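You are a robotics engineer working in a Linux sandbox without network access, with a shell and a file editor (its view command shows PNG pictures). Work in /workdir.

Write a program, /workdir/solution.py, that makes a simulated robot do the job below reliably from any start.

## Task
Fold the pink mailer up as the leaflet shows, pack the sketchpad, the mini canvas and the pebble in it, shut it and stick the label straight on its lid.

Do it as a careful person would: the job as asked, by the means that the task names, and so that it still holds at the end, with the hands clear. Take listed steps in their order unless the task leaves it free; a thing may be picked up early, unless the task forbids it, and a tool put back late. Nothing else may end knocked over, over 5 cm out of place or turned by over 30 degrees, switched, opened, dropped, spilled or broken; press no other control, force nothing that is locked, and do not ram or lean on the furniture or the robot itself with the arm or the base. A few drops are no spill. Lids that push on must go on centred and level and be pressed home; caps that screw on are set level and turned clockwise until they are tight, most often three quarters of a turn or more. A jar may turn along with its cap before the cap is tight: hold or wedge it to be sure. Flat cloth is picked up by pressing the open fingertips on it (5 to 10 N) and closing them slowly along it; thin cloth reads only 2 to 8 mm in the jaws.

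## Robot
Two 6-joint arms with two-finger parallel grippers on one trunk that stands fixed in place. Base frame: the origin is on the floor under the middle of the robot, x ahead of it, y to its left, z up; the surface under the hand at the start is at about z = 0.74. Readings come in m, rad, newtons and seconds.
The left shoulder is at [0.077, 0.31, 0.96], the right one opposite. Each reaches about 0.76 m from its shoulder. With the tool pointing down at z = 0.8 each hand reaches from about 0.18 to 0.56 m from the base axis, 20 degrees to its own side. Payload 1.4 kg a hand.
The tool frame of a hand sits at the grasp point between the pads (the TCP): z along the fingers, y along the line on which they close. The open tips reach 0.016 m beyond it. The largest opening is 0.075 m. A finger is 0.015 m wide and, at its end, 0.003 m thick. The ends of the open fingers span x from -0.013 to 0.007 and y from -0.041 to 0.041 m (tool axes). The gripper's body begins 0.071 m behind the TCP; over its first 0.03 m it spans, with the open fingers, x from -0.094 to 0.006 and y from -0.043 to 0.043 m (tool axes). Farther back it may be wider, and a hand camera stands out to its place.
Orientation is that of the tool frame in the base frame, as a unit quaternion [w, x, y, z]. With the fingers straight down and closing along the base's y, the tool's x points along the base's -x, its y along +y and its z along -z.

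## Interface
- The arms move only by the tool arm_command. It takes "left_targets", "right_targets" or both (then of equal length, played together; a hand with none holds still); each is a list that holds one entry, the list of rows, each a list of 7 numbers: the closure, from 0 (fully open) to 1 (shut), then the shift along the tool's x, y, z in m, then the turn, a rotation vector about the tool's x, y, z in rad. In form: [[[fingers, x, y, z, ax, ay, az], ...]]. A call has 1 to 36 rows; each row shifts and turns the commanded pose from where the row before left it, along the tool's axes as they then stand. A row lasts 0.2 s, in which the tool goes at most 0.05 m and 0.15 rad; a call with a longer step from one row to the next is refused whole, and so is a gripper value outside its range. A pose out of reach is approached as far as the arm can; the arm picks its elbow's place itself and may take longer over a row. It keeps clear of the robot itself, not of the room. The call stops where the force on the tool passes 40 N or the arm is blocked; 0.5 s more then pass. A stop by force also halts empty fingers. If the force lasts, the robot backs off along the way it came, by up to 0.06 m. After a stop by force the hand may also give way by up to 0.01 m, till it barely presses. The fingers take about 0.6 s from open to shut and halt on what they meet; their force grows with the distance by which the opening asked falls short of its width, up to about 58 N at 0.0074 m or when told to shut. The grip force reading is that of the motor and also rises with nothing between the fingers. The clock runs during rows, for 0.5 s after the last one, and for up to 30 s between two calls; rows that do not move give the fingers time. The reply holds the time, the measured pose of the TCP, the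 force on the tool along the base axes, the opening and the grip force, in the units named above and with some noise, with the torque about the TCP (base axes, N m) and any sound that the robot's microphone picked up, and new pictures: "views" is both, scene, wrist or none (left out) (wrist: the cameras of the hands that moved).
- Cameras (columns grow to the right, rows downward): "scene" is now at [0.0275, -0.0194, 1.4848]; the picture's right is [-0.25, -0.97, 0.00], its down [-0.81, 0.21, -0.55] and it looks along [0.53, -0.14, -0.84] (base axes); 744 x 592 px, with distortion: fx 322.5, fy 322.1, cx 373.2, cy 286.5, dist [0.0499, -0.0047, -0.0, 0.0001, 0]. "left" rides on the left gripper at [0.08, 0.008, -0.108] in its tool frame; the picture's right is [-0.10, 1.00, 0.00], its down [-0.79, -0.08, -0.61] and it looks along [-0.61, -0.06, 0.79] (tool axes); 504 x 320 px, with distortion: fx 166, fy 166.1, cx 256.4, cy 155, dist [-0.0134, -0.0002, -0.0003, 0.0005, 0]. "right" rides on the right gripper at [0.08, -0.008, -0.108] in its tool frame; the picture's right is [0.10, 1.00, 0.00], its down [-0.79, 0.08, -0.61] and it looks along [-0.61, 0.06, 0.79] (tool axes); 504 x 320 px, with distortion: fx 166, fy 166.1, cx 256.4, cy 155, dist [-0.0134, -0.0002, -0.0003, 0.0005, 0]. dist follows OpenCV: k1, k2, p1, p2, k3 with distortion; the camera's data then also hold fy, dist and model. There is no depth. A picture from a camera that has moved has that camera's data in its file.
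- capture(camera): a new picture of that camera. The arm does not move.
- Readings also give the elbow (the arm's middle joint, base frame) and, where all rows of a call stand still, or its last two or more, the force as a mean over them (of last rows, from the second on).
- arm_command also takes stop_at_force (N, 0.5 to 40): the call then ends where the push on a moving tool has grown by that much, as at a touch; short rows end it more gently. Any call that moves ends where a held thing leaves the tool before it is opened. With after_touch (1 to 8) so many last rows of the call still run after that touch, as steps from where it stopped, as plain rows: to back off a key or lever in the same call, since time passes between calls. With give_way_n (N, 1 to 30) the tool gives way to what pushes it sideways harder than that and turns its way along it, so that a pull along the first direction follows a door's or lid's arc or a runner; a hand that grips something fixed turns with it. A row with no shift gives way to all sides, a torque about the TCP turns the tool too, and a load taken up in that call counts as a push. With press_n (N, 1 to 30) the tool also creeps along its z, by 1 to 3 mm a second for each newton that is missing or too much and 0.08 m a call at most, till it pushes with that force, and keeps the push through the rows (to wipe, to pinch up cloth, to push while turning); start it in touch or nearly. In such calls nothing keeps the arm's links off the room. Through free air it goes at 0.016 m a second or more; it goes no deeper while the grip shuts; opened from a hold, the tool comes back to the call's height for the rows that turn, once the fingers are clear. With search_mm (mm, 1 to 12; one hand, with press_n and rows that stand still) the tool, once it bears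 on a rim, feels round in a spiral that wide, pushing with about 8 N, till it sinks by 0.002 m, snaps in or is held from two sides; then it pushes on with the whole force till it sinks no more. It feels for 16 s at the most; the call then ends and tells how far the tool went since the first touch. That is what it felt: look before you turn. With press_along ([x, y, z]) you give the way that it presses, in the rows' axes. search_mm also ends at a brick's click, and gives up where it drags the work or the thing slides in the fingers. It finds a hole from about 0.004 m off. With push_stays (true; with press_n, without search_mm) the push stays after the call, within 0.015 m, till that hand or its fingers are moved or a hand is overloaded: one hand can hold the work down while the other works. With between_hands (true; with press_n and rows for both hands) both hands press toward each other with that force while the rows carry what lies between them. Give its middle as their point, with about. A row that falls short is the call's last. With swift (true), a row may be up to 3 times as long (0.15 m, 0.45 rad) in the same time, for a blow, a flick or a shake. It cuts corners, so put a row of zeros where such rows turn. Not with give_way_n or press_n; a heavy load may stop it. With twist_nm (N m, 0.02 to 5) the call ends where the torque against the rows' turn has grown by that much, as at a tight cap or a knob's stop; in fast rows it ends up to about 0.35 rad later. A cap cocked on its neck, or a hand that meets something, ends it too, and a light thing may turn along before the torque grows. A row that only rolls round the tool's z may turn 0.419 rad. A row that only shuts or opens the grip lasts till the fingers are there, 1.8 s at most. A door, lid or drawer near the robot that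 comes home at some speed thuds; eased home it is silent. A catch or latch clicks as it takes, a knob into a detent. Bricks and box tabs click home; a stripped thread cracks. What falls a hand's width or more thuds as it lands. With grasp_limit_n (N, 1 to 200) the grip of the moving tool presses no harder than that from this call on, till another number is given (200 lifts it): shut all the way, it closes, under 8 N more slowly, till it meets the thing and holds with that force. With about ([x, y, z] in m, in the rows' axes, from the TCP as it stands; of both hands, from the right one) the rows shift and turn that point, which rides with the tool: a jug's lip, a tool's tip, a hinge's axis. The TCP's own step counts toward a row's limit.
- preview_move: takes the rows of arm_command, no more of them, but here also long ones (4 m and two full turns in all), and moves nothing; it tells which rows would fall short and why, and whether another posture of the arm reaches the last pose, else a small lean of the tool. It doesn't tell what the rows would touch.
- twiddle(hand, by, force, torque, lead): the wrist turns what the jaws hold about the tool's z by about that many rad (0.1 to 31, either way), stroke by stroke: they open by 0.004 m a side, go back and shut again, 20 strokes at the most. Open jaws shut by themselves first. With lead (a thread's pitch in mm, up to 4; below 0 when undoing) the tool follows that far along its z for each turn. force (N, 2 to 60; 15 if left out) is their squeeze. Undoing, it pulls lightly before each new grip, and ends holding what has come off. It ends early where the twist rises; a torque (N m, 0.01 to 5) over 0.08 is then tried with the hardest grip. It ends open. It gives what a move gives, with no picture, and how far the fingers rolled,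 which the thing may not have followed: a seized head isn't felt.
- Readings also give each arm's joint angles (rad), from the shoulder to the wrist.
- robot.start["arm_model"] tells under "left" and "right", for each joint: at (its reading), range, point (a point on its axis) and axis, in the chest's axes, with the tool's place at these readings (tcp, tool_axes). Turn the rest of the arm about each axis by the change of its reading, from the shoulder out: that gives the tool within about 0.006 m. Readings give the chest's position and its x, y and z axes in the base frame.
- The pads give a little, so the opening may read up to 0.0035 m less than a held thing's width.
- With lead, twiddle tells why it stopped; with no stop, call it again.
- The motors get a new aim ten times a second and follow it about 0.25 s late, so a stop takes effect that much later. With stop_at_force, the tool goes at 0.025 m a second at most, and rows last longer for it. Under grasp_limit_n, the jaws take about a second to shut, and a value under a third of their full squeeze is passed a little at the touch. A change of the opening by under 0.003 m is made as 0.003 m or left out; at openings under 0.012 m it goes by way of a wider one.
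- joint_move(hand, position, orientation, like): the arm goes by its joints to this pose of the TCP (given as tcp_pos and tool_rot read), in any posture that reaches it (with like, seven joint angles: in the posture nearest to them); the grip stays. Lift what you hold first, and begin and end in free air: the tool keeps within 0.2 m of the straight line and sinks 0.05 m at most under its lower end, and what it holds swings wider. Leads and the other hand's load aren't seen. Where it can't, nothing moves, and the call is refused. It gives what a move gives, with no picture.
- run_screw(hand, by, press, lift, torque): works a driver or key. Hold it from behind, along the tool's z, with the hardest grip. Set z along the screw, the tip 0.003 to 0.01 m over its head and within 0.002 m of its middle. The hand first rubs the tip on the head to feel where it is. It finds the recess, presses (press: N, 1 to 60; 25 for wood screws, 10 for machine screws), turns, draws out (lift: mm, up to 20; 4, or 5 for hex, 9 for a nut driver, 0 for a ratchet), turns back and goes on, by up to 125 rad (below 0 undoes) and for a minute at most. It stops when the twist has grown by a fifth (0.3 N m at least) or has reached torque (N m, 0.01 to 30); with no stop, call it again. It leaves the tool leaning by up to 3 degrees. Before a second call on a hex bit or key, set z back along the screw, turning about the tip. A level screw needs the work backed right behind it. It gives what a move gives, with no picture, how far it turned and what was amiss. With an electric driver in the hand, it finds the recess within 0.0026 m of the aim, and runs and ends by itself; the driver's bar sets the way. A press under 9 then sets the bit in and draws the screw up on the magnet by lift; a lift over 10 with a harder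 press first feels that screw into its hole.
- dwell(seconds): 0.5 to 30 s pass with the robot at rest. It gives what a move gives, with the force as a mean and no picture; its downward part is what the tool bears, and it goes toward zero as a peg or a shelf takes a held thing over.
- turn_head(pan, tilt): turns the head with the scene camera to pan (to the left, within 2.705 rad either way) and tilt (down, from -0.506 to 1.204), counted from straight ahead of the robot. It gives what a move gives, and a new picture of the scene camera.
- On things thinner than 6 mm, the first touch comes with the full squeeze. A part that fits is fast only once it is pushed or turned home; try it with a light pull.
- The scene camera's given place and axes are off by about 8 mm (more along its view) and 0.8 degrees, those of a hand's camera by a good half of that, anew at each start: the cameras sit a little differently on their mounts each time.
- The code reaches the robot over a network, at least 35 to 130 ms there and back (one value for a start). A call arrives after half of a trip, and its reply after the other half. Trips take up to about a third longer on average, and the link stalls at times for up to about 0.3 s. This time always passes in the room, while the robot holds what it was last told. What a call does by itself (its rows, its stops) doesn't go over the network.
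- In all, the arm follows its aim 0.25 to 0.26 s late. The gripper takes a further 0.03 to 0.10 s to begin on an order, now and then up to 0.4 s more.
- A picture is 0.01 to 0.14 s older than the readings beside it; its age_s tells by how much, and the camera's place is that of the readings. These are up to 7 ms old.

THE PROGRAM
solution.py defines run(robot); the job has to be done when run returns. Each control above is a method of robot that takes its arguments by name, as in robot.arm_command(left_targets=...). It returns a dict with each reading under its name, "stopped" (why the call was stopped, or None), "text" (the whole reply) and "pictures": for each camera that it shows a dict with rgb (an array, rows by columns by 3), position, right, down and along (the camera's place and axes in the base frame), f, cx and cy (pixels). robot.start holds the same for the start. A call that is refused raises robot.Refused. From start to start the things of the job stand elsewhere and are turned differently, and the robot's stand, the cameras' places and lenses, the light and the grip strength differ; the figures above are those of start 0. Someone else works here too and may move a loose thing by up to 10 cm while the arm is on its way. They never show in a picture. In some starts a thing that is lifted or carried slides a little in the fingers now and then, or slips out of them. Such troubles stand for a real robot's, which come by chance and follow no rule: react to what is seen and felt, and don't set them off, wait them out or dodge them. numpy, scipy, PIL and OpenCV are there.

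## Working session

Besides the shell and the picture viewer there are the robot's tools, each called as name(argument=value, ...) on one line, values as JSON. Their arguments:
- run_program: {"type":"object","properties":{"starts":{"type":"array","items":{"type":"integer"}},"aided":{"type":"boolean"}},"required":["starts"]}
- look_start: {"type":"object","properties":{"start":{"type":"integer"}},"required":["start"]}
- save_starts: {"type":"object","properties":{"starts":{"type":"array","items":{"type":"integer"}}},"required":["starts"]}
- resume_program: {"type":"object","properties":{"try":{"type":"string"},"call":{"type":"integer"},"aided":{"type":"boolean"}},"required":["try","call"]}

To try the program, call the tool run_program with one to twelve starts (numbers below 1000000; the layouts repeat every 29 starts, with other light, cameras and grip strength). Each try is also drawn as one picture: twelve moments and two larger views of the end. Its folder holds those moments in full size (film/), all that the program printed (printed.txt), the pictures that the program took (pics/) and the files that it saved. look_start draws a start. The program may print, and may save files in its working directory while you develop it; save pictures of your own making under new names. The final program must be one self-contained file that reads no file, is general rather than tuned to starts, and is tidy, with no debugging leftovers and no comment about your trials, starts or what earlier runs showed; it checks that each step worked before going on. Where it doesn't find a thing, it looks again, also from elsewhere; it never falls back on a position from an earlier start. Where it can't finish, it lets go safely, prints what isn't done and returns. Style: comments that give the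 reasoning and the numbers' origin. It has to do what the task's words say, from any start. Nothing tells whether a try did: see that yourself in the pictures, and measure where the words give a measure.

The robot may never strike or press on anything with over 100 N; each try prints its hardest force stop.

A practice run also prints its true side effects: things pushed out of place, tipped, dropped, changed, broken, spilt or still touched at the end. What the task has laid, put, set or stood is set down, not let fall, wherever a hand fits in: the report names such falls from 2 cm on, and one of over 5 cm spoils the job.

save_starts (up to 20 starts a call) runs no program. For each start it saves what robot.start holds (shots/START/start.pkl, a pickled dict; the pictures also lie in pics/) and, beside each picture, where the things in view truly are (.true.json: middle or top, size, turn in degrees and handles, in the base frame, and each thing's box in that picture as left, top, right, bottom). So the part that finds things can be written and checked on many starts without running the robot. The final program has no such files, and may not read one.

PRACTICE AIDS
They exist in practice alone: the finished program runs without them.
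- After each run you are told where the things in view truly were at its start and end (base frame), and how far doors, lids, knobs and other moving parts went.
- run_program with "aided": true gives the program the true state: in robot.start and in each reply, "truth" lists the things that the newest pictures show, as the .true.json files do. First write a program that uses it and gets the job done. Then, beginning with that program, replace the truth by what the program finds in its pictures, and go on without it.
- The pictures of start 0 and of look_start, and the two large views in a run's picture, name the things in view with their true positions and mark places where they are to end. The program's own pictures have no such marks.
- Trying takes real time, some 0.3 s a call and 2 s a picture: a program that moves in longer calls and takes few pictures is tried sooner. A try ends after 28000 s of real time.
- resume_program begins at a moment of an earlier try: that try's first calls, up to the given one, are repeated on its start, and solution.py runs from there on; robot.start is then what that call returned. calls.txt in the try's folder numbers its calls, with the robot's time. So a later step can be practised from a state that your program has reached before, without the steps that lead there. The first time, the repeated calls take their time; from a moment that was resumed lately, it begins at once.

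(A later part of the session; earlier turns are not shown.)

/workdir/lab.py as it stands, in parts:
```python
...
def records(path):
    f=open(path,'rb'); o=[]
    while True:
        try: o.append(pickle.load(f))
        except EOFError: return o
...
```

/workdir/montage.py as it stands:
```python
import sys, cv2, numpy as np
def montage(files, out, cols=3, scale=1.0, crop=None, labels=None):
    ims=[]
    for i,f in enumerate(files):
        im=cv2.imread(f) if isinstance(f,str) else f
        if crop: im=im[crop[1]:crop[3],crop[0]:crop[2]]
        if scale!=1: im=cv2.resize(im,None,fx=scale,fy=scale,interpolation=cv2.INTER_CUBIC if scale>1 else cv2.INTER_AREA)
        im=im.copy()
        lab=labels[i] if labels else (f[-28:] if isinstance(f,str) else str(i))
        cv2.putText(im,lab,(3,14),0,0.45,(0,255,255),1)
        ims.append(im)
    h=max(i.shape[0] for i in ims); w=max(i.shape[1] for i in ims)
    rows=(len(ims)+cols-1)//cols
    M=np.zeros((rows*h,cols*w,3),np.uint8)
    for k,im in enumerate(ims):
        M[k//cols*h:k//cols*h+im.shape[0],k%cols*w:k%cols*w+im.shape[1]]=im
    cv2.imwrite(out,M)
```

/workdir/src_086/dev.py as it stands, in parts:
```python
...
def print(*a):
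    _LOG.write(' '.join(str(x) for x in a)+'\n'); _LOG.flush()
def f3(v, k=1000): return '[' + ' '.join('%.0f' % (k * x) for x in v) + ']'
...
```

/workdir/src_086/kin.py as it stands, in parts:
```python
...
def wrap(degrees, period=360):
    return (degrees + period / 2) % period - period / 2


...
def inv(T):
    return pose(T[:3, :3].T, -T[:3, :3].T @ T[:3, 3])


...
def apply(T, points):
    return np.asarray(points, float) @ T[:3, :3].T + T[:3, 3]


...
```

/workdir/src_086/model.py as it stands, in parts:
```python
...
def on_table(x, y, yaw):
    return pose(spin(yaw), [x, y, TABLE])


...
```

```bash
cd /workdir && cat src/label.py src/main.py
```

```text
# ---------------------------------------------------------------------------------------------------------- the label
#
# The label's frame has Y along its long side, pointing into the feeder. Its first 24 mm stand out over the feeder's lip.

LABEL_ON_LID = np.array([.02, 0, .0655])     # as the leaflet shows it: right of the lid's middle, its long side along Y


def at_label(label, heading, camera, tilt, gap=0, back=0, up=0, **pace):
    """The waypoint with the jaws across the label's faces, 12 mm in from its edge.

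    The fingers head so many degrees to the left of its Y and dip by tilt; the camera is on their left (1) or right (-1).
    """
    ahead = np.array([-sin(heading), cos(heading), 0])
    R = axes(ahead * cos(tilt) - UP * sin(tilt), camera * cross(UP, ahead))
    return Way(label @ pose(R, np.array([.019 * sin(heading), -.0305, up]) - back * ahead), TIP, gap, **pace)


def levelled(T):
    """The pose turned the shortest way till its Z points up."""
    axis = cross(T[:3, 2], UP)
    return pose(rot(axis / max(length(axis), 1e-9) * math.acos(min(1., T[2, 2]))) @ T[:3, :3], T[:3, 3])


def search_feeder(G):
    """Looks for the label with the head camera, in case its feeder has been moved."""
    for arm in G.arms:
        G.park(arm)
    before = G.desk.things['label']
    top = find(take_picture(G, None, before[:2, 3])[0], 'label', levelled(before), .15, 45, G.box)
    if top is not None:
        G.desk.note('label', top)


def peel(G, arm, heading, camera, tilt):
    def W(*jaws_and_offsets, pull=0, **pace):
        return at_label(G.desk.things['label'] @ pose(p=[0, -pull, 0]), heading, camera, tilt, *jaws_and_offsets, **pace)

    # The arm's errors change with its posture, so the label is looked at with the hand as it will be for the grip.
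    G.jump(arm, W(.03, .035, .09 - tilt / 500, wait=1))
    if not G.rehearsing and not FAKE:
        top = find(take_picture(G, arm)[0], 'label', G.desk.things['label'], .035, 15, rise=.006)
        if top is None:
            search_feeder(G)
            raise Trouble('the label is not where it was')
        G.desk.note('label', top)
    G.desk.heed(but=('label',))
    G.need(hand_gap(W(.03, .035).tcp, .03, G.box.points()), .005, .025, 'the mailer')
    G.move(arm, W(.03, .035, .003, wait=1))
    G.move(arm, G.trimmed(arm, W(.03, speed=.06)))
    G.say('at label', arm)  #dev
    G.clasp(arm, 0, SQUEEZE)
    G.move(arm, W(up=.006, pull=.015, speed=.03), W(up=.02, pull=.07, speed=.05), W(up=.05, pull=.07))
    arm.load = .08


def on_label(G, arm, lean, X, up, gap=0, **pace):
    """The waypoint for the other hand's fingertips on the label's place, X to the right of its middle."""
    return way(G.box.frame, LABEL_ON_LID + [X, 0, up], (arm.s, 0, 0), (arm.s * lean, 0), gap=gap, **pace)


def lay(G, arm, heading, camera, flip, tilt, lean):
    """Lowers the label on the lid, its far end first. The other hand first sees how it hangs, and then holds it down."""
    other, turn, shift = G.other(arm), flip, np.zeros(3)

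    def W(up, gap=0, back=0, **pace):
        return at_label(G.box.frame @ pose(spin(turn), LABEL_ON_LID + shift), heading, camera, tilt, gap, back, up, **pace)

    G.jump(arm, W(.065, wait=1))
    G.jump(other, on_label(G, other, lean, other.s * (lean - 25) / 500 + .035, .11, wait=1))
    for _ in range(0 if G.rehearsing or FAKE else 2):
        # The label runs on from the pads and sags by some 7 degrees. Laid flat about the pads, it should be in its place.
        expected = arm.tcp @ inv(at_label(np.eye(4), heading, camera, -7).tcp)
        picture = take_picture(G, other)
        seen = find(picture[0], 'label', expected, .03, 22, rise=.006, tilt=.12)
        if seen is None:
            raise Trouble('the label is not to be seen in the jaws')
        sight(G, other, .002, picture=picture)
        seen = other.tcp @ inv(picture[1]) @ seen
        pads = apply(arm.tcp, TIP)
        flat = inv(G.box.frame) @ levelled(pose(seen[:3, :3], pads)) @ pose(p=(seen[:3, 3] - pads) @ seen[:3, :3])
        # Its lowest edge meets the lid first and keeps its heading from then on.
        more = -wrap(heading_of(inv(G.box.frame) @ seen), 180)
        turn += more
        # The hand turns about the label's place, and takes the label's error round with it. That edge drags by 3 mm.
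        shift[:2] = (spin(more) @ (shift + LABEL_ON_LID - flat[:3, 3]) + spin(turn + heading) @ [0, .003, 0])[:2]
        trace_label(G, flat, seen)  #dev
        G.move(arm, W(.065, speed=.08, wait=1))
    # From here on the label may stick to the lid, so it is no longer the hand's to take away.
    arm.load = 0
    G.desk.forget('label')
    G.move(arm, W(.03, speed=.05), W(.008, speed=.03))
    # The fingertips press a little way from the pads, on the part of the label that is lying.
    away = G.box.frame[:3, :3] @ spin(turn) @ [0, .012, 0]

    def P(up, **pace):
        w = on_label(G, other, lean, .008, up, **pace)
        w.tip[:3, 3] += away
        return w

    G.move(other, P(.04), P(.012), P(0, speed=.03), P(0, push=downward(8)))
    G.clasp(arm, .012)
    G.move(arm, W(.012, .012, .04, speed=.03), W(.06, .012, .07))
    G.move(other, P(.005), P(.05))


def smooth(G, arm, lean):
    """Presses the label on all over, with both fingertips at once, and then sees where it is."""
    G.jump(arm, on_label(G, arm, lean, 0, .06, .024, wait=1))
    for gap, places in ((.024, (0, .02, -.02)), (.064, (-.02, 0, .02))):
        G.move(arm, *[on_label(G, arm, lean, X, up, gap, push=downward(force), speed=.06)
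                      for X in places for up, force in ((.01, 0), (0, 10), (.01, 0))])
    G.move(arm, on_label(G, arm, lean, .02, .11, OPEN, wait=1))
    look(G, arm, .006, {'lid': 3})
    if not G.rehearsing and not FAKE:
        seen = find(take_picture(G, arm)[0], 'label', G.box.frame @ pose(p=LABEL_ON_LID), .05)
        if seen is None:
            raise Trouble('the label is not on the lid')
        seen = inv(G.box.frame) @ seen
        print(f'the label is {1000 * length(seen[:2, 3] - LABEL_ON_LID[:2]):.0f} mm from its place and turned by '
              f'{wrap(heading_of(seen), 180):.0f} degrees')
    G.labelled = True


def label_grips(G):
    """The grips by which the label could be drawn off its feeder if the mailer were out of the way, with their ease."""
    def peel_freely(G, *grip):
        G.box.place = np.array([1, 0, 0])
        for arm in G.arms:
            G.park(arm)
        peel(G, *grip)

    grips = {}
    for grip in itertools.product(G.arms, range(-120, 121, 15), (-1, 1)):
        ease, tilt = max((G.ease_of(peel_freely, *grip, tilt) * weight, tilt) for tilt, weight in ((15, 1), (24, .8)))
        grips[(*grip, tilt)] = ease
    return {grip: ease for grip, ease in grips.items() if ease > .25 * max(grips.values())}


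def peel_and_lay(G, arm, heading, camera, tilt):
    peel(G, arm, heading, camera, tilt)
    options = [(arm, heading, camera, flip, dip, lean) for lean in (25, 42) for dip in (20, 27, 35) for flip in (0, 180)]
    for tries_left in (2, 1, 0):
        try:
            return G.do(lay, options)
        except Trouble as trouble:
            if G.rehearsing or not (arm.load and tries_left):
                raise
            print('holding on to the label:', trouble)


def label_box(G, grips):
    G.do(peel_and_lay, grips, [abs(grip[1]) / 200 - math.log2(ease) for grip, ease in grips.items()])


def press_label(G):
    G.do(smooth, [(arm, lean) for lean in (25, 42) for arm in G.arms[::-1]])


def shut_for_label(G):
    """A shut box offers no grip, so it is shut at a place where the label can be laid on it as well."""
    def shut_and_label(G):
        shut_box(G)
        if grips:
            label_box(G, grips)

    G.release(*G.arms)
    grips = label_grips(G) if 'label' in G.desk.things else {}
    make_room(G, (.39, -.11, -105), shut_and_label)
    shut_box(G)


# ----------------------------------------------------------------------------------------------------------- the job

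def next_step(G):
    """The first thing that the state of the job still calls for: (what it is, how often it may be tried, the step).

    The places wished for are those at which both arms reach that step best.
    """
    box = G.box
    if -1 not in box.locked:
        if rolled(box.angle, -1):
            return 'locking the left side', 5, lambda G: arrange(G, (.4, -.12, -110), roll_left)
        if flat_jobs(box):
            return 'creasing the blank', 16, crease_blank
        if not hooked(box, -1):
            return 'raising the left flap', 4, lambda G: arrange(G, (.42, -.15, -85), hook_left)
        if not creased(box, -1):
            return 'creasing the left flap', 4, lambda G: arrange(G, (.42, -.15, -90), lambda G: crease_side(G, -1, G.arms))
        if box.angle['front'] < 28:
            return 'raising the front wall', 5, lambda G: arrange(G, (.425, -.14, -80), raise_front)
        return 'locking the left side', 5, lock_left
    for s in box.locked:
        if s not in box.pressed:
            return 'pressing the sides home', 2, lambda G: press_home(G, s)
    if 1 not in box.locked:
        return 'locking the right side', 6, lambda G: with_holder(G, -1, (.42, -.15, -90), lock_right, (-25, -32))
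    for name in GOODS:
        if name in G.desk.things:
            return 'packing the ' + name, 8, lambda G: pack_goods(G, name)
    if box.angle['lid'] < 80:
        if box.angle['tuck'] < 30:
            return 'folding the tuck flap', 4, lambda G: with_holder(G, 1, (.44, -.18, -80), tuck_in)
        for s, wish in ((-1, (.375, -.08, -90)), (1, (.385, -.1, -103))):
            if box.angle['wing', s] < 85:
                return 'folding the wings', 8, lambda G: with_holder(G, -s, wish, lambda G: wing_in(G, s))
        return 'shutting the lid', 4, shut_for_label
    if 'label' in G.desk.things:
        return 'laying the label', 4, lambda G: label_box(G, label_grips(G))
    if not G.labelled:
        return 'pressing the label on', 3, press_label
    return None


def let_go(G):
    """Takes both hands off whatever they hold or touch: the one at work first, and again if the other one was in its way."""
    for arm in 2 * sorted(G.arms, key=lambda arm: arm.let_go is not None):
        try:
            if arm.load and holds_goods(G, arm):
                arm.rebase(0)
                G.move(arm, way_to(pose(p=.05 * UP) @ arm.tcp, 0))
                arm.put_back()
            elif arm.let_go:
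                G.release(arm)
            elif apply(arm.tcp, TIP)[2] < TABLE + .14:
                arm.rebase(arm.grip)
                withdraw(G, arm, min(OPEN, arm.opening + .02), .05)
        except Trouble as trouble:
            print('  letting go:', trouble)
        arm.load = 0
    G.desk.heed()


def regroup(G):
    """After trouble: lets go, and finds out anew where the mailer is and how it has been left."""
    let_go(G)
    box = G.box
    if not box.locked and box.angle['front'] > 12:
        # Walls that neither a hand nor a rolled side holds have fallen back, and the blank may have rocked onto its lid.
        front = min(box.angle['front'], 46)
        fallen = [{'front': front, 'back': back, 'base': base} for back, base in ((42, 0), (42, 42), (20, 20), (0, 0))]
        box.expect({**dict.fromkeys(NAMES[5:], 5), **box.loose, 'front': 8, 'back': 8, 'base': 5},
                   *[{**guess, **walls} for guess in box.guesses
                     for walls in ([{'front': 84, 'back': 84}] if rolled({**box.angle, **guess}, -1) else fallen)])
    box.bend(box.guesses[0])
    find_mailer(G, 40)
    # Some shapes look alike from the head, so a hand's camera has the last word.
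    box.expect(box.loose, {}, *box.guesses)
    x, y, _ = box.place
    G.do(overview, [(G.right, x - dx, y - dy, lean) for dy in (.12, .2) for dx in (.05, .1) for lean in (-20, 0)])
    check(G, G.right)


def clear_hands(G):
    let_go(G)
    for arm in G.arms:
        try:
            G.park(arm)
        except Trouble as trouble:
            print('  clearing the hands:', trouble)


def run(robot):
    G, tries, lost = Rig(robot), collections.Counter(), survey
    G, tries, lost = begin(G, tries, lost)  #dev
    while True:
        what, allowed, step = ('looking round', 12, lost) if lost else next_step(G) or (None, 0, None)
        G.mark(what, tries, lost)  #dev
        tries[what] += 1
        if tries[what] > allowed:
            clear_hands(G)
            return print(f'not done: stuck at {what}' if step else 'done')
        try:
            step(G)
            lost = None
        except Trouble as trouble:
            print(f'{what}: {trouble}')
            lost = lost or regroup
```

```bash
cd /workdir && cat an10.py | head -40; ls runs | tail -5; for r in runs/08[0-6]*; do grep -h "label flat" $r/log.txt 2>/dev/null | tail -1 | sed "s|^|$r |" | cut -c1-200; done; for n in 080 081 082 083 084 085 086; do python3 an10.py $n 2>/dev/null; done
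```

```text
from lab import *
for r in sorted(glob.glob('runs/%s_start*'%sys.argv[1]),key=lambda s:int(s.split('start')[1])):
    tr={}
    for n,_,_,d in records(r+'/rec.pkl'):
        for t in d.get('truth') or []: tr[t['name']]=t
    if 'label' not in tr: continue
    m=tr['pink mailer']; M=on_table(*m['centre'][:2],m['yaw']); l=tr['label']
    print(r[-2:],f3(apply(inv(M),l['centre'])),'%.0f'%wrap(l['yaw']-m['yaw'],180),l.get('tilt'),l.get('size'))
086_start48
086_start60
086_start62
086_start64
086_start73
runs/080_start1 label flat [21 0 126] 0.4 seen [15 -6 105] -5.4 tilt 36 true [13 -7 104] -6.0 35
runs/080_start10 label flat [20 -4 127] -0.7 seen [14 -4 108] 1.1 tilt 42 true [11 -4 107] 2.0 41
runs/080_start11 label flat [19 -1 127] -0.3 seen [15 -10 106] -6.3 tilt 40 true [14 -11 104] -6.0 40
runs/080_start12 label flat [20 -1 126] 0.2 seen [15 -7 107] -5.8 tilt 36 true [12 -8 105] -6.0 36
runs/080_start13 label flat [16 -1 126] 0.1 seen [11 -11 105] -6.4 tilt 42 true [10 -12 102] -6.0 41
runs/080_start17 label flat [18 4 125] 1.2 seen [14 -5 105] -4.5 tilt 40 true [11 -6 101] -4.0 40
runs/080_start19 label flat [18 3 125] 0.0 seen [16 -7 107] -3.3 tilt 40 true [14 -7 104] -4.0 40
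runs/082_start29 label flat [20 1 127] 0.7 seen [16 -8 106] -5.0 tilt 40 true [13 -8 104] -5.0 40
runs/082_start31 label flat [21 -0 128] 0.6 seen [19 -10 106] -2.5 tilt 40 true [18 -12 104] -2.0 40
runs/082_start32 label flat [18 8 134] 0.7 seen [15 9 126] 2.7 tilt 23 true [14 9 125] 3.0 23
runs/082_start34 label flat [19 1 130] 0.7 seen [17 -7 110] -2.4 tilt 40 true [18 -9 107] -2.0 41
runs/082_start36 label flat [23 1 127] -0.2 seen [19 -7 104] -6.1 tilt 40 true [18 -8 102] -5.0 41
runs/082_start37 label flat [22 2 125] 0.2 seen [17 -8 104] -5.8 tilt 41 true [14 -9 101] -6.0 41
runs/082_start38 label flat [19 -3 125] -0.5 seen [17 -12 104] -4.3 tilt 41 true [16 -14 101] -4.0 41
runs/082_start43 label flat [22 -2 128] 0.6 seen [20 -11 107] -3.0 tilt 41 true [17 -12 103] -3.0 41
runs/082_start45 label flat [19 2 132] 0.2 seen [15 3 122] 1.8 tilt 33 true [13 3 121] 2.0 33
runs/083_start35 label flat [23 -2 121] -2.8 seen [13 0 105] -0.5 tilt 41 true [12 -3 106] 0.0 40
runs/086_start30 label flat [23 1 128] 6.7 seen [17 -6 108] -0.3 tilt 39 true [16 -5 105] 0.0 40
runs/086_start40 label flat [25 0 130] 6.0 seen [22 -8 107] 0.2 tilt 40 true [21 -10 104] 1.0 40
runs/086_start41 label flat [20 3 127] 5.2 seen [17 -4 109] -0.1 tilt 40 true [15 -5 106] 1.0 39
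runs/086_start47 label flat [23 -3 122] -0.9 seen [19 -2 114] -0.2 tilt 35 true [16 -3 109] 0.0 33
runs/086_start64 label flat [23 -0 131] -1.3 seen [15 1 117] 0.8 tilt 42 true [14 0 116] 2.0 40
t0 [-290 70 81] 10 0 [0.06, 0.085, 0.0]
t1 [17 -5 64] 2 2 [0.06, 0.085, 0.0]
t3 [-204 -239 81] 35 0 [0.06, 0.085, 0.0]
t4 [-208 -109 81] 75 0 [0.06, 0.085, 0.0]
t6 [-243 -72 81] 72 0 [0.06, 0.085, 0.0]
10 [17 2 65] 2 2 [0.06, 0.085, 0.0]
11 [18 -5 64] -6 2 [0.06, 0.085, 0.0]
12 [17 -1 64] 1 2 [0.06, 0.085, 0.0]
13 [21 -3 64] -6 2 [0.06, 0.085, 0.0]
15 [-349 -21 81] 81 0 [0.06, 0.085, 0.0]
17 [20 -3 64] -5 2 [0.06, 0.085, 0.0]
19 [17 -4 64] -3 2 [0.06, 0.085, 0.0]
29 [19 -3 64] -6 2 [0.06, 0.085, 0.0]
31 [18 -8 64] -3 2 [0.06, 0.085, 0.0]
32 [18 2 64] 2 2 [0.06, 0.085, 0.0]
33 [-280 -43 81] 57 0 [0.06, 0.085, 0.0]
34 [21 -6 64] -4 2 [0.06, 0.085, 0.0]
35 [-283 -27 81] 46 0 [0.06, 0.085, 0.0]
36 [20 -1 64] -5 2 [0.06, 0.085, 0.0]
37 [17 -4 64] -5 2 [0.06, 0.085, 0.0]
38 [18 -6 64] -4 2 [0.06, 0.085, 0.0]
43 [19 -4 64] -5 2 [0.06, 0.085, 0.0]
44 [-387 -113 81] 85 0 [0.06, 0.085, 0.0]
45 [17 -3 64] 2 2 [0.06, 0.085, 0.0]
35 [19 0 64] 1 2 [0.06, 0.085, 0.0]
35 [-287 111 81] 36 0 [0.06, 0.085, 0.0]
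35 [-276 47 81] 50 0 [0.06, 0.085, 0.0]
30 [18 1 64] 11 2 [0.06, 0.085, 0.0]
39 [-284 73 81] -83 0 [0.06, 0.085, 0.0]
40 [21 -0 64] 2 2 [0.06, 0.085, 0.0]
41 [19 3 64] 2 2 [0.06, 0.085, 0.0]
42 [-139 362 81] -5 0 [0.06, 0.085, 0.0]
46 [-227 132 81] 11 0 [0.06, 0.085, 0.0]
47 [21 1 64] 0 2 [0.06, 0.085, 0.0]
48 [-316 -44 81] 51 0 [0.06, 0.085, 0.0]
60 [-220 178 81] 0 0 [0.06, 0.085, 0.0]
62 [-257 30 81] 31 0 [0.06, 0.085, 0.0]
64 [20 -0 64] 0 2 [0.06, 0.085, 0.0]
73 [-285 -143 81] -72 0 [0.06, 0.085, 0.0]
```

```bash
cd /workdir && cat src/dev.py && sed -n 140,210p src/place.py
```

```text
import pickle, time, builtins, os
_LOG=open('log.txt','w'); _T0=time.time(); INFO={}; FAKE=False; STATE=None; STOP_AT=None; SAY=True; LOST_MAX=99
def print(*a):
    _LOG.write(' '.join(str(x) for x in a)+'\n'); _LOG.flush()
def f3(v, k=1000): return '[' + ' '.join('%.0f' % (k * x) for x in v) + ']'
TRUE={'front wall':'front','back wall':'back','lid':'lid','tuck flap':'tuck'}
for _w,_s in(('left',-1),('right',1)):
    for _a,_b in {'front ear':'front ear','back ear':'back ear','outer wall':'outer','wall top':'top','inner wall':'inner','lid wing':'wing'}.items(): TRUE[_w+' '+_a]=(_b,_s)
def short(n): return n if isinstance(n,str) else 'LR'[n[1]>0]+''.join(w[0] for w in n[0].split())
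class Rec:
    def __init__(S,robot):
        S._r=robot; S.start=robot.start; S.Refused=robot.Refused; S._f=open('rec.pkl','wb'); S.tr={}; S.n=0; S.t=0; S.fresh=set(); S._log('start',{},robot.start)
    def _log(S,n,k,r):
        d={a:b for a,b in r.items() if a!='pictures'}; S.t=r.get('t',S.t)
        d['pictures']={c:{a:b for a,b in p.items() if a!='rgb'} for c,p in r.get('pictures',{}).items()}
        for t in r.get('truth') or []: S.tr[t['name']]=t
        if d['pictures']: S.fresh={TRUE[t['name'][12:]] for t in r.get('truth') or [] if t['name'][12:] in TRUE}
        if not FAKE: pickle.dump((S.n,n,k,d),S._f); S._f.flush()
    def __getattr__(S,n):
        f=getattr(S._r,n)
        def g(**k):
            r=f(**k); S.n+=1; S._log(n,k,r); return r
        return g
def true_angles(G): return {TRUE[k[12:]]:t['now'] for k,t in G.robot.tr.items() if k[12:] in TRUE and 'now' in t}
def true_place(G):
    m=G.robot.tr.get('pink mailer'); return None if m is None else np.array([*m['centre'][:2],m['yaw']])
def trace(G,a,reply):
    M=G.box.frame; R=M[:3,:3].T; tip=apply(a.tcp,a.aim.at)
    snd=[l for l in reply['text'].split('\n') if not l.startswith(('t:','left','right','chest','head'))]
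    print(' .%d'%G.robot.n,a.side[0],f3(apply(inv(M),tip)),'e',f3(R@a.lag),f3(R@rotvec(a.tcp[:3,:3]@a.aim.tip[:3,:3].T),57.3),'F',f3(R@reply[a.side+'_force'],1),'g%.1f/%.0f'%(a.opening*1000,reply[a.side+'_finger_force']),' '.join(snd)[:130])
def _arg(a):
    if isinstance(a,Arm): return a.side[0].upper()
    if callable(a): return a.__name__
    if isinstance(a,(np.ndarray,tuple)): return '('+' '.join(map(_arg,a))+')'
    return str(a) if a is None or isinstance(a,str) else '%.3g'%a
def trace_choice(G,step,best):
    if G.rehearsing: return
    e=G.ease_of(step,*best); print('>',step.__name__,*map(_arg,best),*(['ease %.2f'%(e-G.slack),G.why] if e<1 else []),'SLACK'*(G.slack>0))
def trace_route(G,arm,route,most):
    if most<-.004: print('ROUTE',arm.side,G.robot.n,'%.0f mm'%(most*1000),len(set(route)))
def trace_look(G,arm,view,fit,loose,good,d9):
    ta=true_angles(G); m=true_place(G); b=G.box; fresh=G.robot.fresh
    d=f3(b.place*[1,1,.001]) if m is None else 'dm[%.0f %.0f %.0f]'%((b.place[0]-m[0])*1000,(b.place[1]-m[1])*1000,wrap(b.place[2]-m[2]))
    print('look%d'%G.robot.n,'s' if arm is None else arm.side[0],'' if good else 'BAD','%d/%d'%(fit.hits,fit.misses),d,'d'+f3(d9[6:]*[1,1,.001]),'h'+f3(d9[:3])+'%.1f'%np.degrees(length(d9[3:6])),
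          ' '.join('%s=%.0f'%(short(n),b.angle[n])+('(%.0f)'%ta[n] if n in fresh else '') for n in NAMES if n in loose or (n in fresh and abs(ta[n]-b.angle[n])>7)))
    im=cv2.resize(view.rgb[...,::-1].astype(np.uint8),None,fx=1.5,fy=1.5,interpolation=cv2.INTER_CUBIC)
    for p,h,ms in zip(*INFO.get((fit.hits,fit.misses),([],[],[]))): cv2.circle(im,tuple(np.round(((p+.5)*1.5-.5)*16).astype(int).tolist()),16,(0,255,255) if h else (0,0,255) if ms else (255,0,0),-1,cv2.LINE_AA,4)
    INFO.clear(); cv2.imwrite('look%03d.jpg'%G.robot.n,im)
def trace_find(view,name,top,share):
    t=_G[0].robot.tr.get(name) if _G else None
    print('find',_G[0].robot.n if _G else '',name,'%.2f'%share,f3(top[:3,3]),'%.0f'%heading_of(top),'' if t is None else 'err'+f3(top[:2,3]-t['centre'][:2])+'%.0f'%wrap(heading_of(top)-t['yaw'],90))
def trace_chart(G,rgb,grid):
    im=np.ascontiguousarray(rgb[...,::-1].astype(np.uint8)); px=lambda P:np.round((np.asarray(P)[:,:2]-grid[0,0])/.005).astype(np.int32)
    cv2.polylines(im,[px(G.desk.outline)],True,(255,255,255),1)
    for n,c in G.desk.clouds.items():
        for p in px(c): cv2.circle(im,tuple(p.tolist()),0,{'leaflet':(255,0,0),'board':(0,255,255),'clutter':(0,0,255)}.get(n,(255,0,255)),-1)
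    cv2.imwrite('chart.png',np.rot90(im[:,50:250])[:,::-1])
def _say(G,txt,*arms):
    if G.rehearsing or FAKE or not SAY or not G.robot.tr: return
    o={}
    for a in arms:
        G.robot.capture(camera=a.side); ta=true_angles(G); o.update({short(n):round(ta[n]) for n in G.robot.fresh if abs(ta[n]-G.box.angle[n])>4})
    m=G.robot.tr['pink mailer']; print(txt,' '.join('%s=%s'%kv for kv in sorted(o.items())),'dm'+f3((true_place(G)-G.box.place)*[1,1,.001]),'tilt %d'%m['tilt'] if m['tilt']>1 else '')
Rig.say=_say
_G=[]; _MK=open('marks.pkl','wb')
class Stop(Exception): pass
def _mark(G,name,tries=None,lost=None):
    if G.rehearsing: return
    arms=[{k:(vars(v) if k=='aim' else None if k in('let_go','put_back') else v) for k,v in vars(a).items()} for a in G.arms]
    extra={k:v for k,v in vars(G).items() if k not in('robot','left','right','arms','box','desk')}
    pickle.dump(dict(name=name,n=G.robot.n,arms=arms,box=vars(G.box),desk=vars(G.desk),extra=extra,tr=G.robot.tr,tries=dict(tries or {}),lost=lost and lost.__name__),_MK); _MK.flush()
    print('== %s | call %d t %.0f real %.0f'%(name,G.robot.n,G.robot.t,time.time()-_T0),f3(G.box.place*[1,1,.001]))
    if STOP_AT and name and STOP_AT in name: raise Stop
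    if lost and tries['looking round']>=LOST_MAX: raise Stop
Rig.mark=_mark
_Rig_init=Rig.__init__
def _init(G,robot):
    global FAKE
    FAKE=type(robot).__name__=='Fake'
    if STATE:
        pic=dict(rgb=np.zeros((9,9,3)),along=[0,0,1],right=[1,0,0],position=[0,0,0],f=1,cx=1,cy=1)
        robot.start['pictures']=dict(left=pic,right=pic)
        for d in STATE['arms']:
            robot.start.setdefault(d['side']+'_opening',d['opening']); robot.start.setdefault(d['side']+'_joint angles',np.insert(d['q'],2,0))
    _Rig_init(G,Rec(robot)); _G.append(G)
Rig.__init__=_init
def begin(G,tries,lost):
    if STATE:
        for a,d in zip(G.arms,STATE['arms']):
            vars(a).update(d); a.aim=Way(None,TIP,0); vars(a.aim).update(d['aim'])
            if FAKE: G.robot._r.T[a.side]=a.told
            if a.hold: a.let_go=side_release(G,a,*a.hold)
        vars(G.box).update(STATE['box']); vars(G.desk).update(STATE['desk']); vars(G).update(STATE['extra']); G.robot.tr=dict(STATE['tr'],**({} if FAKE else G.robot.tr))
        G.robot.n=STATE['n']; lost=STATE['lost'] and globals()[STATE['lost']]
    return G,tries,lost
def fake_survey(G):
    if G.desk.outline is not None: return
    t=G.robot.tr; G.box.place=true_place(G); view=View(G.robot.start['pictures']['scene'])
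    for n,k in KINDS.items(): G.desk.note(n,pose(spin(t[n]['yaw']),[*t[n]['centre'][:2],TABLE+(LABEL_HEIGHT if n=='label' else BOARD+k.height)]))
    G.desk.board=G.desk.things['label']@pose(p=[0,-.069,0]); chart_table(G,view)
    x0=G.desk.outline[:,0].min(); G.desk.outline=np.float32([[x0,-.9],[x0,G.desk.outline[:,1].max()],[1,G.desk.outline[:,1].max()],[1,-.9]])
    G.desk.put('board',apply(G.desk.board,block(.16,.36,-.076,-.075,step=.015)))
    G.desk.put('leaflet',[(x0+.47,y,TABLE+z) for y in np.arange(-.4,.1,.015) for z in np.arange(0,.3,.04)])
    G.desk.put('clutter',[(x,-.68,TABLE+z) for x in np.arange(.3,.8,.015) for z in (0,.05)])
_run=run
def run(robot):
    import traceback
    try: _run(robot)
    except Stop: pass
    except Exception: print('CRASH',traceback.format_exc()[-900:])
def trace_packed(G,arm,name):
    if G.rehearsing or FAKE or not G.robot.tr: return
    G.robot.capture(camera=arm.side); t=G.robot.tr; M=on_table(*true_place(G))
    print('packed',name,f3(apply(inv(M),t[name]['centre'])),'%.0f'%wrap(t[name]['yaw']-heading_of(M),90),'tilt %d'%t[name].get('tilt',0))
def trace_label(G,flat,seen):
    t=G.robot.tr.get('label'); s=inv(G.box.frame)@seen
    print('label flat',f3(flat[:3,3]),'%.1f'%wrap(heading_of(flat),180),'seen',f3(s[:3,3]),'%.1f'%wrap(heading_of(s),180),'tilt %.0f'%np.degrees(np.arccos(s[2,2])),
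          *(['true',f3(apply(inv(on_table(*true_place(G))),t['centre'])),'%.1f'%wrap(t['yaw']-true_place(G)[2],180),t.get('tilt')] if t else []))
                                 for arm in G.arms[::-1] if G.box.angle[ear(t, s)] > 55 and (t > 0 or G.box.angle['base'] < 5)]
        stages = [here + np.multiply(share, goal - here) for share in (1, (1, 1, .4), (.4, .4, 1), .5, (1, 0, .5), (0, 1, .5))]
        G.do(step, [(*grip, stage) for stage in stages for grip in grips],
             [2 * (stage is not stages[0]) + .3 * remoteness(stage, goal) + .7 * k / len(grips)
              for stage in stages for k in range(len(grips))])
    G.need(1 - remoteness(G.box.place, goal), 0, .5, 'the mailer can not be brought there')


def places_near(G, wish):
    """Places for the mailer and their costs, which grow with the distance from the wish; staying put saves a move."""
    places = [wish + np.array(d) for d in itertools.product((-.06, -.04, -.02, 0, .02, .04), np.arange(-.24, .07, .03),
                                                            np.arange(-45, 46, 9))]
    return [G.box.place] + places, np.array([.35 * remoteness(G.box.place, wish) - .4]
                                            + [.35 * remoteness(place, wish) for place in places])


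def best_place(G, wish, step):
    """The place near the wish at which a step, which takes it as its argument, has most ease."""
    places, costs = places_near(G, wish)
    best, = G.choose(step, [(place,) for place in places], costs)
    if G.ease_of(step, best) < .3:
        # Where room is scarce, a finer search round that place finds some more.
        shifts = list(itertools.product((0, -.01, .01), (0, -.015, .015), (0, -4.5, 4.5)))[1:]
        best, = G.choose(step, [(best,)] + [(best + shift,) for shift in shifts], [-.2] + [0] * len(shifts))
    return best


def make_room(G, wish, work):
    """Brings the mailer to the place nearest to the wish that gives room for some work."""
    def work_at(G, place):
        G.box.place = place
        work(G)

    def bring_there(G, place):
        if place is not G.box.place:
            weigh_place(G, on_table(*place))
        G.need(G.ease_of(work_at, place, floor=G.floor) - G.slack, 0, 1, G.why)
        transfer(G, place)

    transfer(G, best_place(G, wish, bring_there))


def arrange(G, wish, work):
    make_room(G, wish, work)
    work(G)


def with_holder(G, s, wish, work, pitches=(-35, -42, -28)):
    """The same for work during which the other hand holds the side s; that hand also brings the box there."""
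    arm = G.arms[s > 0]

    def hold_there(G, pitch, place):
        hold_side(G, arm, s, pitch)
        if remoteness(place, G.box.place) > .2:
            slide(G, arm, place)
        press(G, arm, 8)
        work(G)

    def hold_it(G):
        G.do(hold_there, [(pitch, G.box.place) for pitch in pitches])

    places, costs = places_near(G, wish)
    try:
        best = G.choose(hold_there, [(pitch, place) for pitch in pitches for place in places],
                        np.concatenate([costs + .25 * k for k in range(len(pitches))]))
    except Trouble:
        return arrange(G, wish, hold_it)
    hold_there(G, *best)
```

```bash
cd /workdir && awk '/== laying the label/,0' runs/086_start30/log.txt | cut -c1-150 | head -50; python3 - <<'E'
from lab import *
for n,c,k,d in records('runs/086_start30/rec.pkl'):
    t={t['name']:t for t in d.get('truth') or []}
    if n>440 and 'label' in t and 'pink mailer' in t:
        m=t['pink mailer']; M=on_table(*m['centre'][:2],m['yaw']); l=t['label']
        print(n,c,f3(m['centre']),m['yaw'],f3(apply(inv(M),l['centre'])),wrap(l['yaw']-m['yaw'],180),l.get('tilt'))
E
```

```text
== laying the label | call 446 t 943 real 1783 [405 -83 -91]
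> peel_and_lay L -45 -1 24 ease 0.58 out of reach 
 .447 r [410 -168 235] e [-1 -3 5] [-0 0 0] F [-1 -1 -1] g59.8/0 
 .448 l [-287 39 114] e [-7 -6 -9] [1 -3 0] F [0 1 1] g30.6/0 
find 449 label 1.26 [514 169 823] -80 err[-6 2]-1
 .450 l [-286 39 78] e [-5 -3 -9] [2 -2 0] F [1 1 1] g30.6/0 
 .451 l [-261 73 86] e [-5 -1 -6] [2 -2 0] F [-1 -1 0] g30.6/0 
at label  dm[-3 -3 -1] 
 .453 l [-260 75 88] e [-4 1 -4] [2 -3 0] F [-1 -1 0] g0.0/56 
 .454 l [-252 3 131] e [-5 1 -3] [2 -2 0] F [-0 1 -1] g0.0/56 
> lay L -45 -1 0 35 42 
 .455 l [-0 -36 129] e [-7 -5 -1] [1 -2 0] F [-1 1 1] g0.0/56 
 .457 r [88 -4 177] e [-1 -4 2] [-0 0 -0] F [-1 -1 1] g0.0/41 
find 458 label 0.52 [394 -94 845] -99 err[-0 -1]1
look458 r  121/3 dm[-1 2 1] d[-3 -1 -0] h[-1 0 1]0.3 
label flat [15 -2 127] -0.5 seen [9 -8 106] -8.1 tilt 40 true [7 -8 103] -8.0 40
 .460 l [12 -32 130] e [-6 -4 -0] [2 -2 -0] F [-1 -0 0] g0.0/56 
find 461 label 0.51 [396 -102 847] -92 err[-0 0]0
look461 r  112/3 dm[-0 2 1] d[0 -0 0] h[-0 0 0]0.0 
label flat [23 1 128] 6.7 seen [17 -6 108] -0.3 tilt 39 true [16 -5 105] 0.0 40
 .463 l [10 -30 129] e [-7 -4 -1] [2 -2 0] F [-1 -1 -1] g0.0/56 
 .465 l [12 -30 76] e [-5 -3 2] [2 -2 -0] F [0 -0 1] g0.0/56 
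 .467 r [26 7 68] e [-1 -5 2] [-1 -0 -0] F [-0 1 10] g0.0/41 
 .468 l [12 -29 76] e [-5 -3 2] [2 -2 -0] F [1 -0 -0] g12.2/0 
 .470 l [-31 -85 123] e [-6 -2 -2] [2 -3 0] F [1 1 -1] g12.2/0 
 .472 r [27 9 120] e [0 -3 5] [0 0 0] F [0 -1 -1] g0.0/42 
== pressing the label on | call 472 t 984 real 1855 [402 -84 -91]
> smooth R 25 
 .473 l [-578 -191 205] e [-8 -6 -25] [3 -2 0] F [1 1 -1] g12.2/0 
 .474 r [20 -3 129] e [0 -3 3] [-0 0 -0] F [0 -2 0] g24.1/0 
 .475 r [1 -3 80] e [1 -3 5] [-0 -0 -0] F [-0 1 -0] g24.1/0 
 .476 r [38 -4 80] e [-2 -4 5] [-1 0 0] F [-1 0 -0] g63.6/0 
 .477 r [41 -1 179] e [1 -1 4] [-0 -0 -0] F [0 1 -0] g74.8/0 
look478 r  159/18 dm[1 3 1] d[2 -0 1] h[-0 -0 1]0.0 lid=87(91)
find 479 label 0.77 [405 -103 805] -79 err[2 2]1
the label is 2 mm from its place and turned by 12 degrees
== None | call 479 t 1007 real 1884 [403 -84 -90]
 .480 r [406 -173 233] e [-1 -3 3] [-0 0 -0] F [1 -0 -0] g74.8/0 
done
441 capture [410 -83 741] -92.0 [-254 101 81] 13.0 0
442 preview_move [410 -83 741] -92.0 [-254 101 81] 13.0 0
443 arm_command [410 -83 741] -92.0 [-254 101 81] 13.0 0
444 preview_move [410 -83 741] -92.0 [-254 101 81] 13.0 0
445 arm_command [402 -86 741] -92.0 [-257 109 81] 13.0 0
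446 capture [402 -86 741] -92.0 [-257 109 81] 13.0 0
447 arm_command [402 -86 741] -92.0 [-257 109 81] 13.0 0
448 arm_command [402 -86 741] -92.0 [-257 109 81] 13.0 0
449 capture [402 -86 741] -92.0 [-257 109 81] 13.0 0
450 arm_command [402 -86 741] -92.0 [-257 109 81] 13.0 0
451 arm_command [402 -86 741] -92.0 [-257 109 81] 13.0 0
452 capture [402 -86 741] -92.0 [-257 109 81] 13.0 0
453 arm_command [402 -86 741] -92.0 [-257 110 87] 13.0 1
454 arm_command [402 -86 741] -92.0 [-248 37 118] 10.0 19
455 arm_command [402 -86 741] -92.0 [7 -8 103] -8.0 42
456 preview_move [402 -86 741] -92.0 [7 -7 104] -8.0 40
457 arm_command [402 -86 741] -92.0 [7 -8 103] -8.0 40
458 capture [402 -86 741] -92.0 [7 -8 103] -8.0 40
459 preview_move [402 -86 741] -92.0 [7 -8 103] -8.0 40
460 arm_command [402 -86 741] -92.0 [16 -5 105] 0.0 40
461 capture [402 -86 741] -92.0 [16 -5 105] 0.0 40
462 preview_move [402 -86 741] -92.0 [16 -5 105] 0.0 40
463 arm_command [402 -86 741] -92.0 [15 -3 105] 1.0 40
464 preview_move [402 -86 741] -92.0 [15 -3 105] 1.0 40
465 arm_command [403 -87 741] -91.0 [18 3 72] 11.0 2
466 preview_move [403 -87 741] -91.0 [18 3 72] 11.0 2
467 arm_command [403 -87 741] -91.0 [18 3 72] 11.0 2
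468 arm_command [402 -87 741] -91.0 [18 2 70] 11.0 2
469 preview_move [402 -87 741] -91.0 [18 2 70] 11.0 2
470 arm_command [402 -87 741] -91.0 [18 1 65] 11.0 2
471 preview_move [402 -87 741] -91.0 [18 1 65] 11.0 2
472 arm_command [402 -87 741] -91.0 [18 1 64] 11.0 2
473 arm_command [402 -87 741] -91.0 [18 1 64] 11.0 2
474 arm_command [402 -87 741] -91.0 [18 1 64] 11.0 2
475 arm_command [402 -87 741] -91.0 [18 1 64] 11.0 2
476 arm_command [402 -87 741] -91.0 [18 1 64] 11.0 2
477 arm_command [402 -87 741] -91.0 [18 1 64] 11.0 2
478 capture [402 -87 741] -91.0 [18 1 64] 11.0 2
479 capture [402 -87 741] -91.0 [18 1 64] 11.0 2
480 arm_command [402 -87 741] -91.0 [18 1 64] 11.0 2
```

```bash
cd /workdir && for r in runs/08[0-6]*; do l=$(grep -h "^> lay\|^> peel_and_lay" $r/log.txt 2>/dev/null | tail -2 | cut -c1-40 | tr '\n' ' '); [ -n "$l" ] && grep -q "label flat" $r/log.txt && echo $r $l $(grep -h "the label is" $r/log.txt | tail -1 | sed 's/.*turned//'); done; cat > an16.py <<'E'
from lab import *
import sys
for r in sys.argv[1:]:
  last=None; print(r)
  for n,c,k,d in records('runs/%s/rec.pkl'%r):
    t={t['name']:t for t in d.get('truth') or []}
    if 'label' in t and 'pink mailer' in t:
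        m=t['pink mailer']; M=on_table(*m['centre'][:2],m['yaw']); l=t['label']; p=apply(inv(M),l['centre'])
        s=(f3(p),round(wrap(l['yaw']-m['yaw'],180)),l.get('tilt'))
        if abs(p[0])<.06 and s!=last: print('  ',n,*s,f3(m['centre']),m['yaw'])
        last=s
E
python3 an16.py 086_start40 086_start41
```

```text
runs/080_start1 > peel_and_lay L -45 -1 24 ease 0.54 the > lay L -45 -1 0 27 42 by 3 degrees
runs/080_start10 > peel_and_lay L 90 -1 24 ease 0.42 othe > lay L 90 -1 180 35 42 ease 0.73 other by 2 degrees
runs/080_start11 > peel_and_lay L -30 -1 15 ease 0.74 out > lay L -30 -1 0 35 42 by -5 degrees
runs/080_start12 > peel_and_lay L -45 -1 24 ease 0.58 out > lay L -45 -1 0 27 25 by 3 degrees
runs/080_start13 > peel_and_lay L -30 -1 15 ease 0.70 the > lay L -30 -1 0 35 25 ease 0.70 the oth by -5 degrees
runs/080_start17 > peel_and_lay L -30 -1 24 ease 0.71 the > lay L -30 -1 0 35 25 ease 0.75 the oth by -5 degrees
runs/080_start19 > peel_and_lay L -15 -1 24 ease 0.69 the > lay L -15 -1 0 35 25 ease 0.78 the oth by -3 degrees
runs/082_start29 > peel_and_lay L -30 -1 24 ease 0.49 the > lay L -30 -1 0 35 42 by -6 degrees
runs/082_start31 > peel_and_lay L -15 -1 24 ease 0.71 the > lay L -15 -1 0 35 25 ease 0.89 the oth by -3 degrees
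runs/082_start32 > peel_and_lay L 90 -1 24 ease 0.43 out > lay L 90 -1 180 20 25 ease 0.79 out of by 3 degrees
runs/082_start34 > peel_and_lay L -15 -1 15 ease 0.77 the > lay L -15 -1 0 35 25 ease 0.87 the oth by -3 degrees
runs/082_start36 > peel_and_lay L -30 -1 24 ease 0.71 out > lay L -30 -1 0 35 42 by -4 degrees
runs/082_start37 > peel_and_lay L -30 -1 15 ease 0.72 the > lay L -30 -1 0 35 25 ease 0.72 the oth by -4 degrees
runs/082_start38 > peel_and_lay L -15 -1 15 ease 0.75 a j > lay L -15 -1 0 35 42 ease 0.86 a joint by -3 degrees
runs/082_start43 > peel_and_lay L -15 -1 15 ease 0.75 the > lay L -15 -1 0 35 25 ease 0.75 the tru by -3 degrees
runs/082_start45 > peel_and_lay L 90 -1 24 ease 0.43 othe > lay L 90 -1 180 27 25 by 2 degrees
runs/083_start35 > peel_and_lay L 90 -1 15 ease 0.42 othe > lay L 90 -1 180 35 25 ease 0.89 the ot by 2 degrees
runs/086_start30 > peel_and_lay L -45 -1 24 ease 0.58 out > lay L -45 -1 0 35 42 by 12 degrees
runs/086_start40 > peel_and_lay L -30 -1 15 ease 0.74 out > lay L -30 -1 0 35 42 by 2 degrees
runs/086_start41 > peel_and_lay L -30 -1 24 ease 0.59 the > lay L -30 -1 0 35 25 ease 0.70 the oth by 3 degrees
runs/086_start47 > peel_and_lay L 90 -1 24 ease 0.43 the > lay L 90 -1 180 27 25 ease 0.69 out of by 1 degrees
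runs/086_start64 > peel_and_lay L 90 -1 15 ease 0.42 othe > lay L 90 -1 180 35 25 ease 0.88 the ot by 1 degrees
086_start40
   466 [13 -6 105] -5 40 [385 -95 741] -104.0
   467 [14 -6 105] -5 40 [385 -95 741] -104.0
   471 [21 -10 104] 1 40 [385 -95 741] -104.0
   474 [19 -9 103] 1 40 [385 -95 741] -104.0
   476 [22 3 75] 3 13 [385 -95 741] -104.0
   479 [21 1 72] 2 10 [385 -95 741] -104.0
   481 [21 -0 68] 2 10 [385 -95 741] -104.0
   483 [21 -0 64] 2 2 [385 -95 741] -104.0
086_start41
   466 [18 -15 104] -6 41 [381 -93 741] -113.0
   467 [18 -14 104] -6 39 [381 -93 741] -113.0
   468 [18 -15 104] -6 40 [381 -93 741] -113.0
   471 [15 -5 106] 1 39 [381 -93 741] -113.0
   474 [18 -3 108] 1 39 [381 -93 741] -113.0
   476 [21 4 75] 2 9 [381 -93 741] -111.0
   478 [20 3 74] 2 4 [379 -92 741] -108.0
   479 [19 2 71] 2 3 [379 -92 741] -108.0
   481 [20 1 66] 2 3 [379 -92 741] -108.0
   483 [20 1 64] 2 2 [379 -92 741] -108.0
   487 [19 3 64] 2 2 [378 -92 741] -108.0
```

```bash
cd /workdir && ls runs/086_start30/pics | tail -8; python3 - <<'E'
from PIL import Image
ims=[Image.open('runs/086_start30/look461.jpg'),Image.open('runs/086_start30/look478.jpg')]
W=sum(i.width for i in ims); o=Image.new('RGB',(W,ims[0].height))
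x=0
for i in ims: o.paste(i,(x,0)); x+=i.width
o.save('/tmp/a.png')
E
```

```text
508_right.json
508_right.png
511_right.json
511_right.png
529_right.json
529_right.png
530_right.json
530_right.png
```

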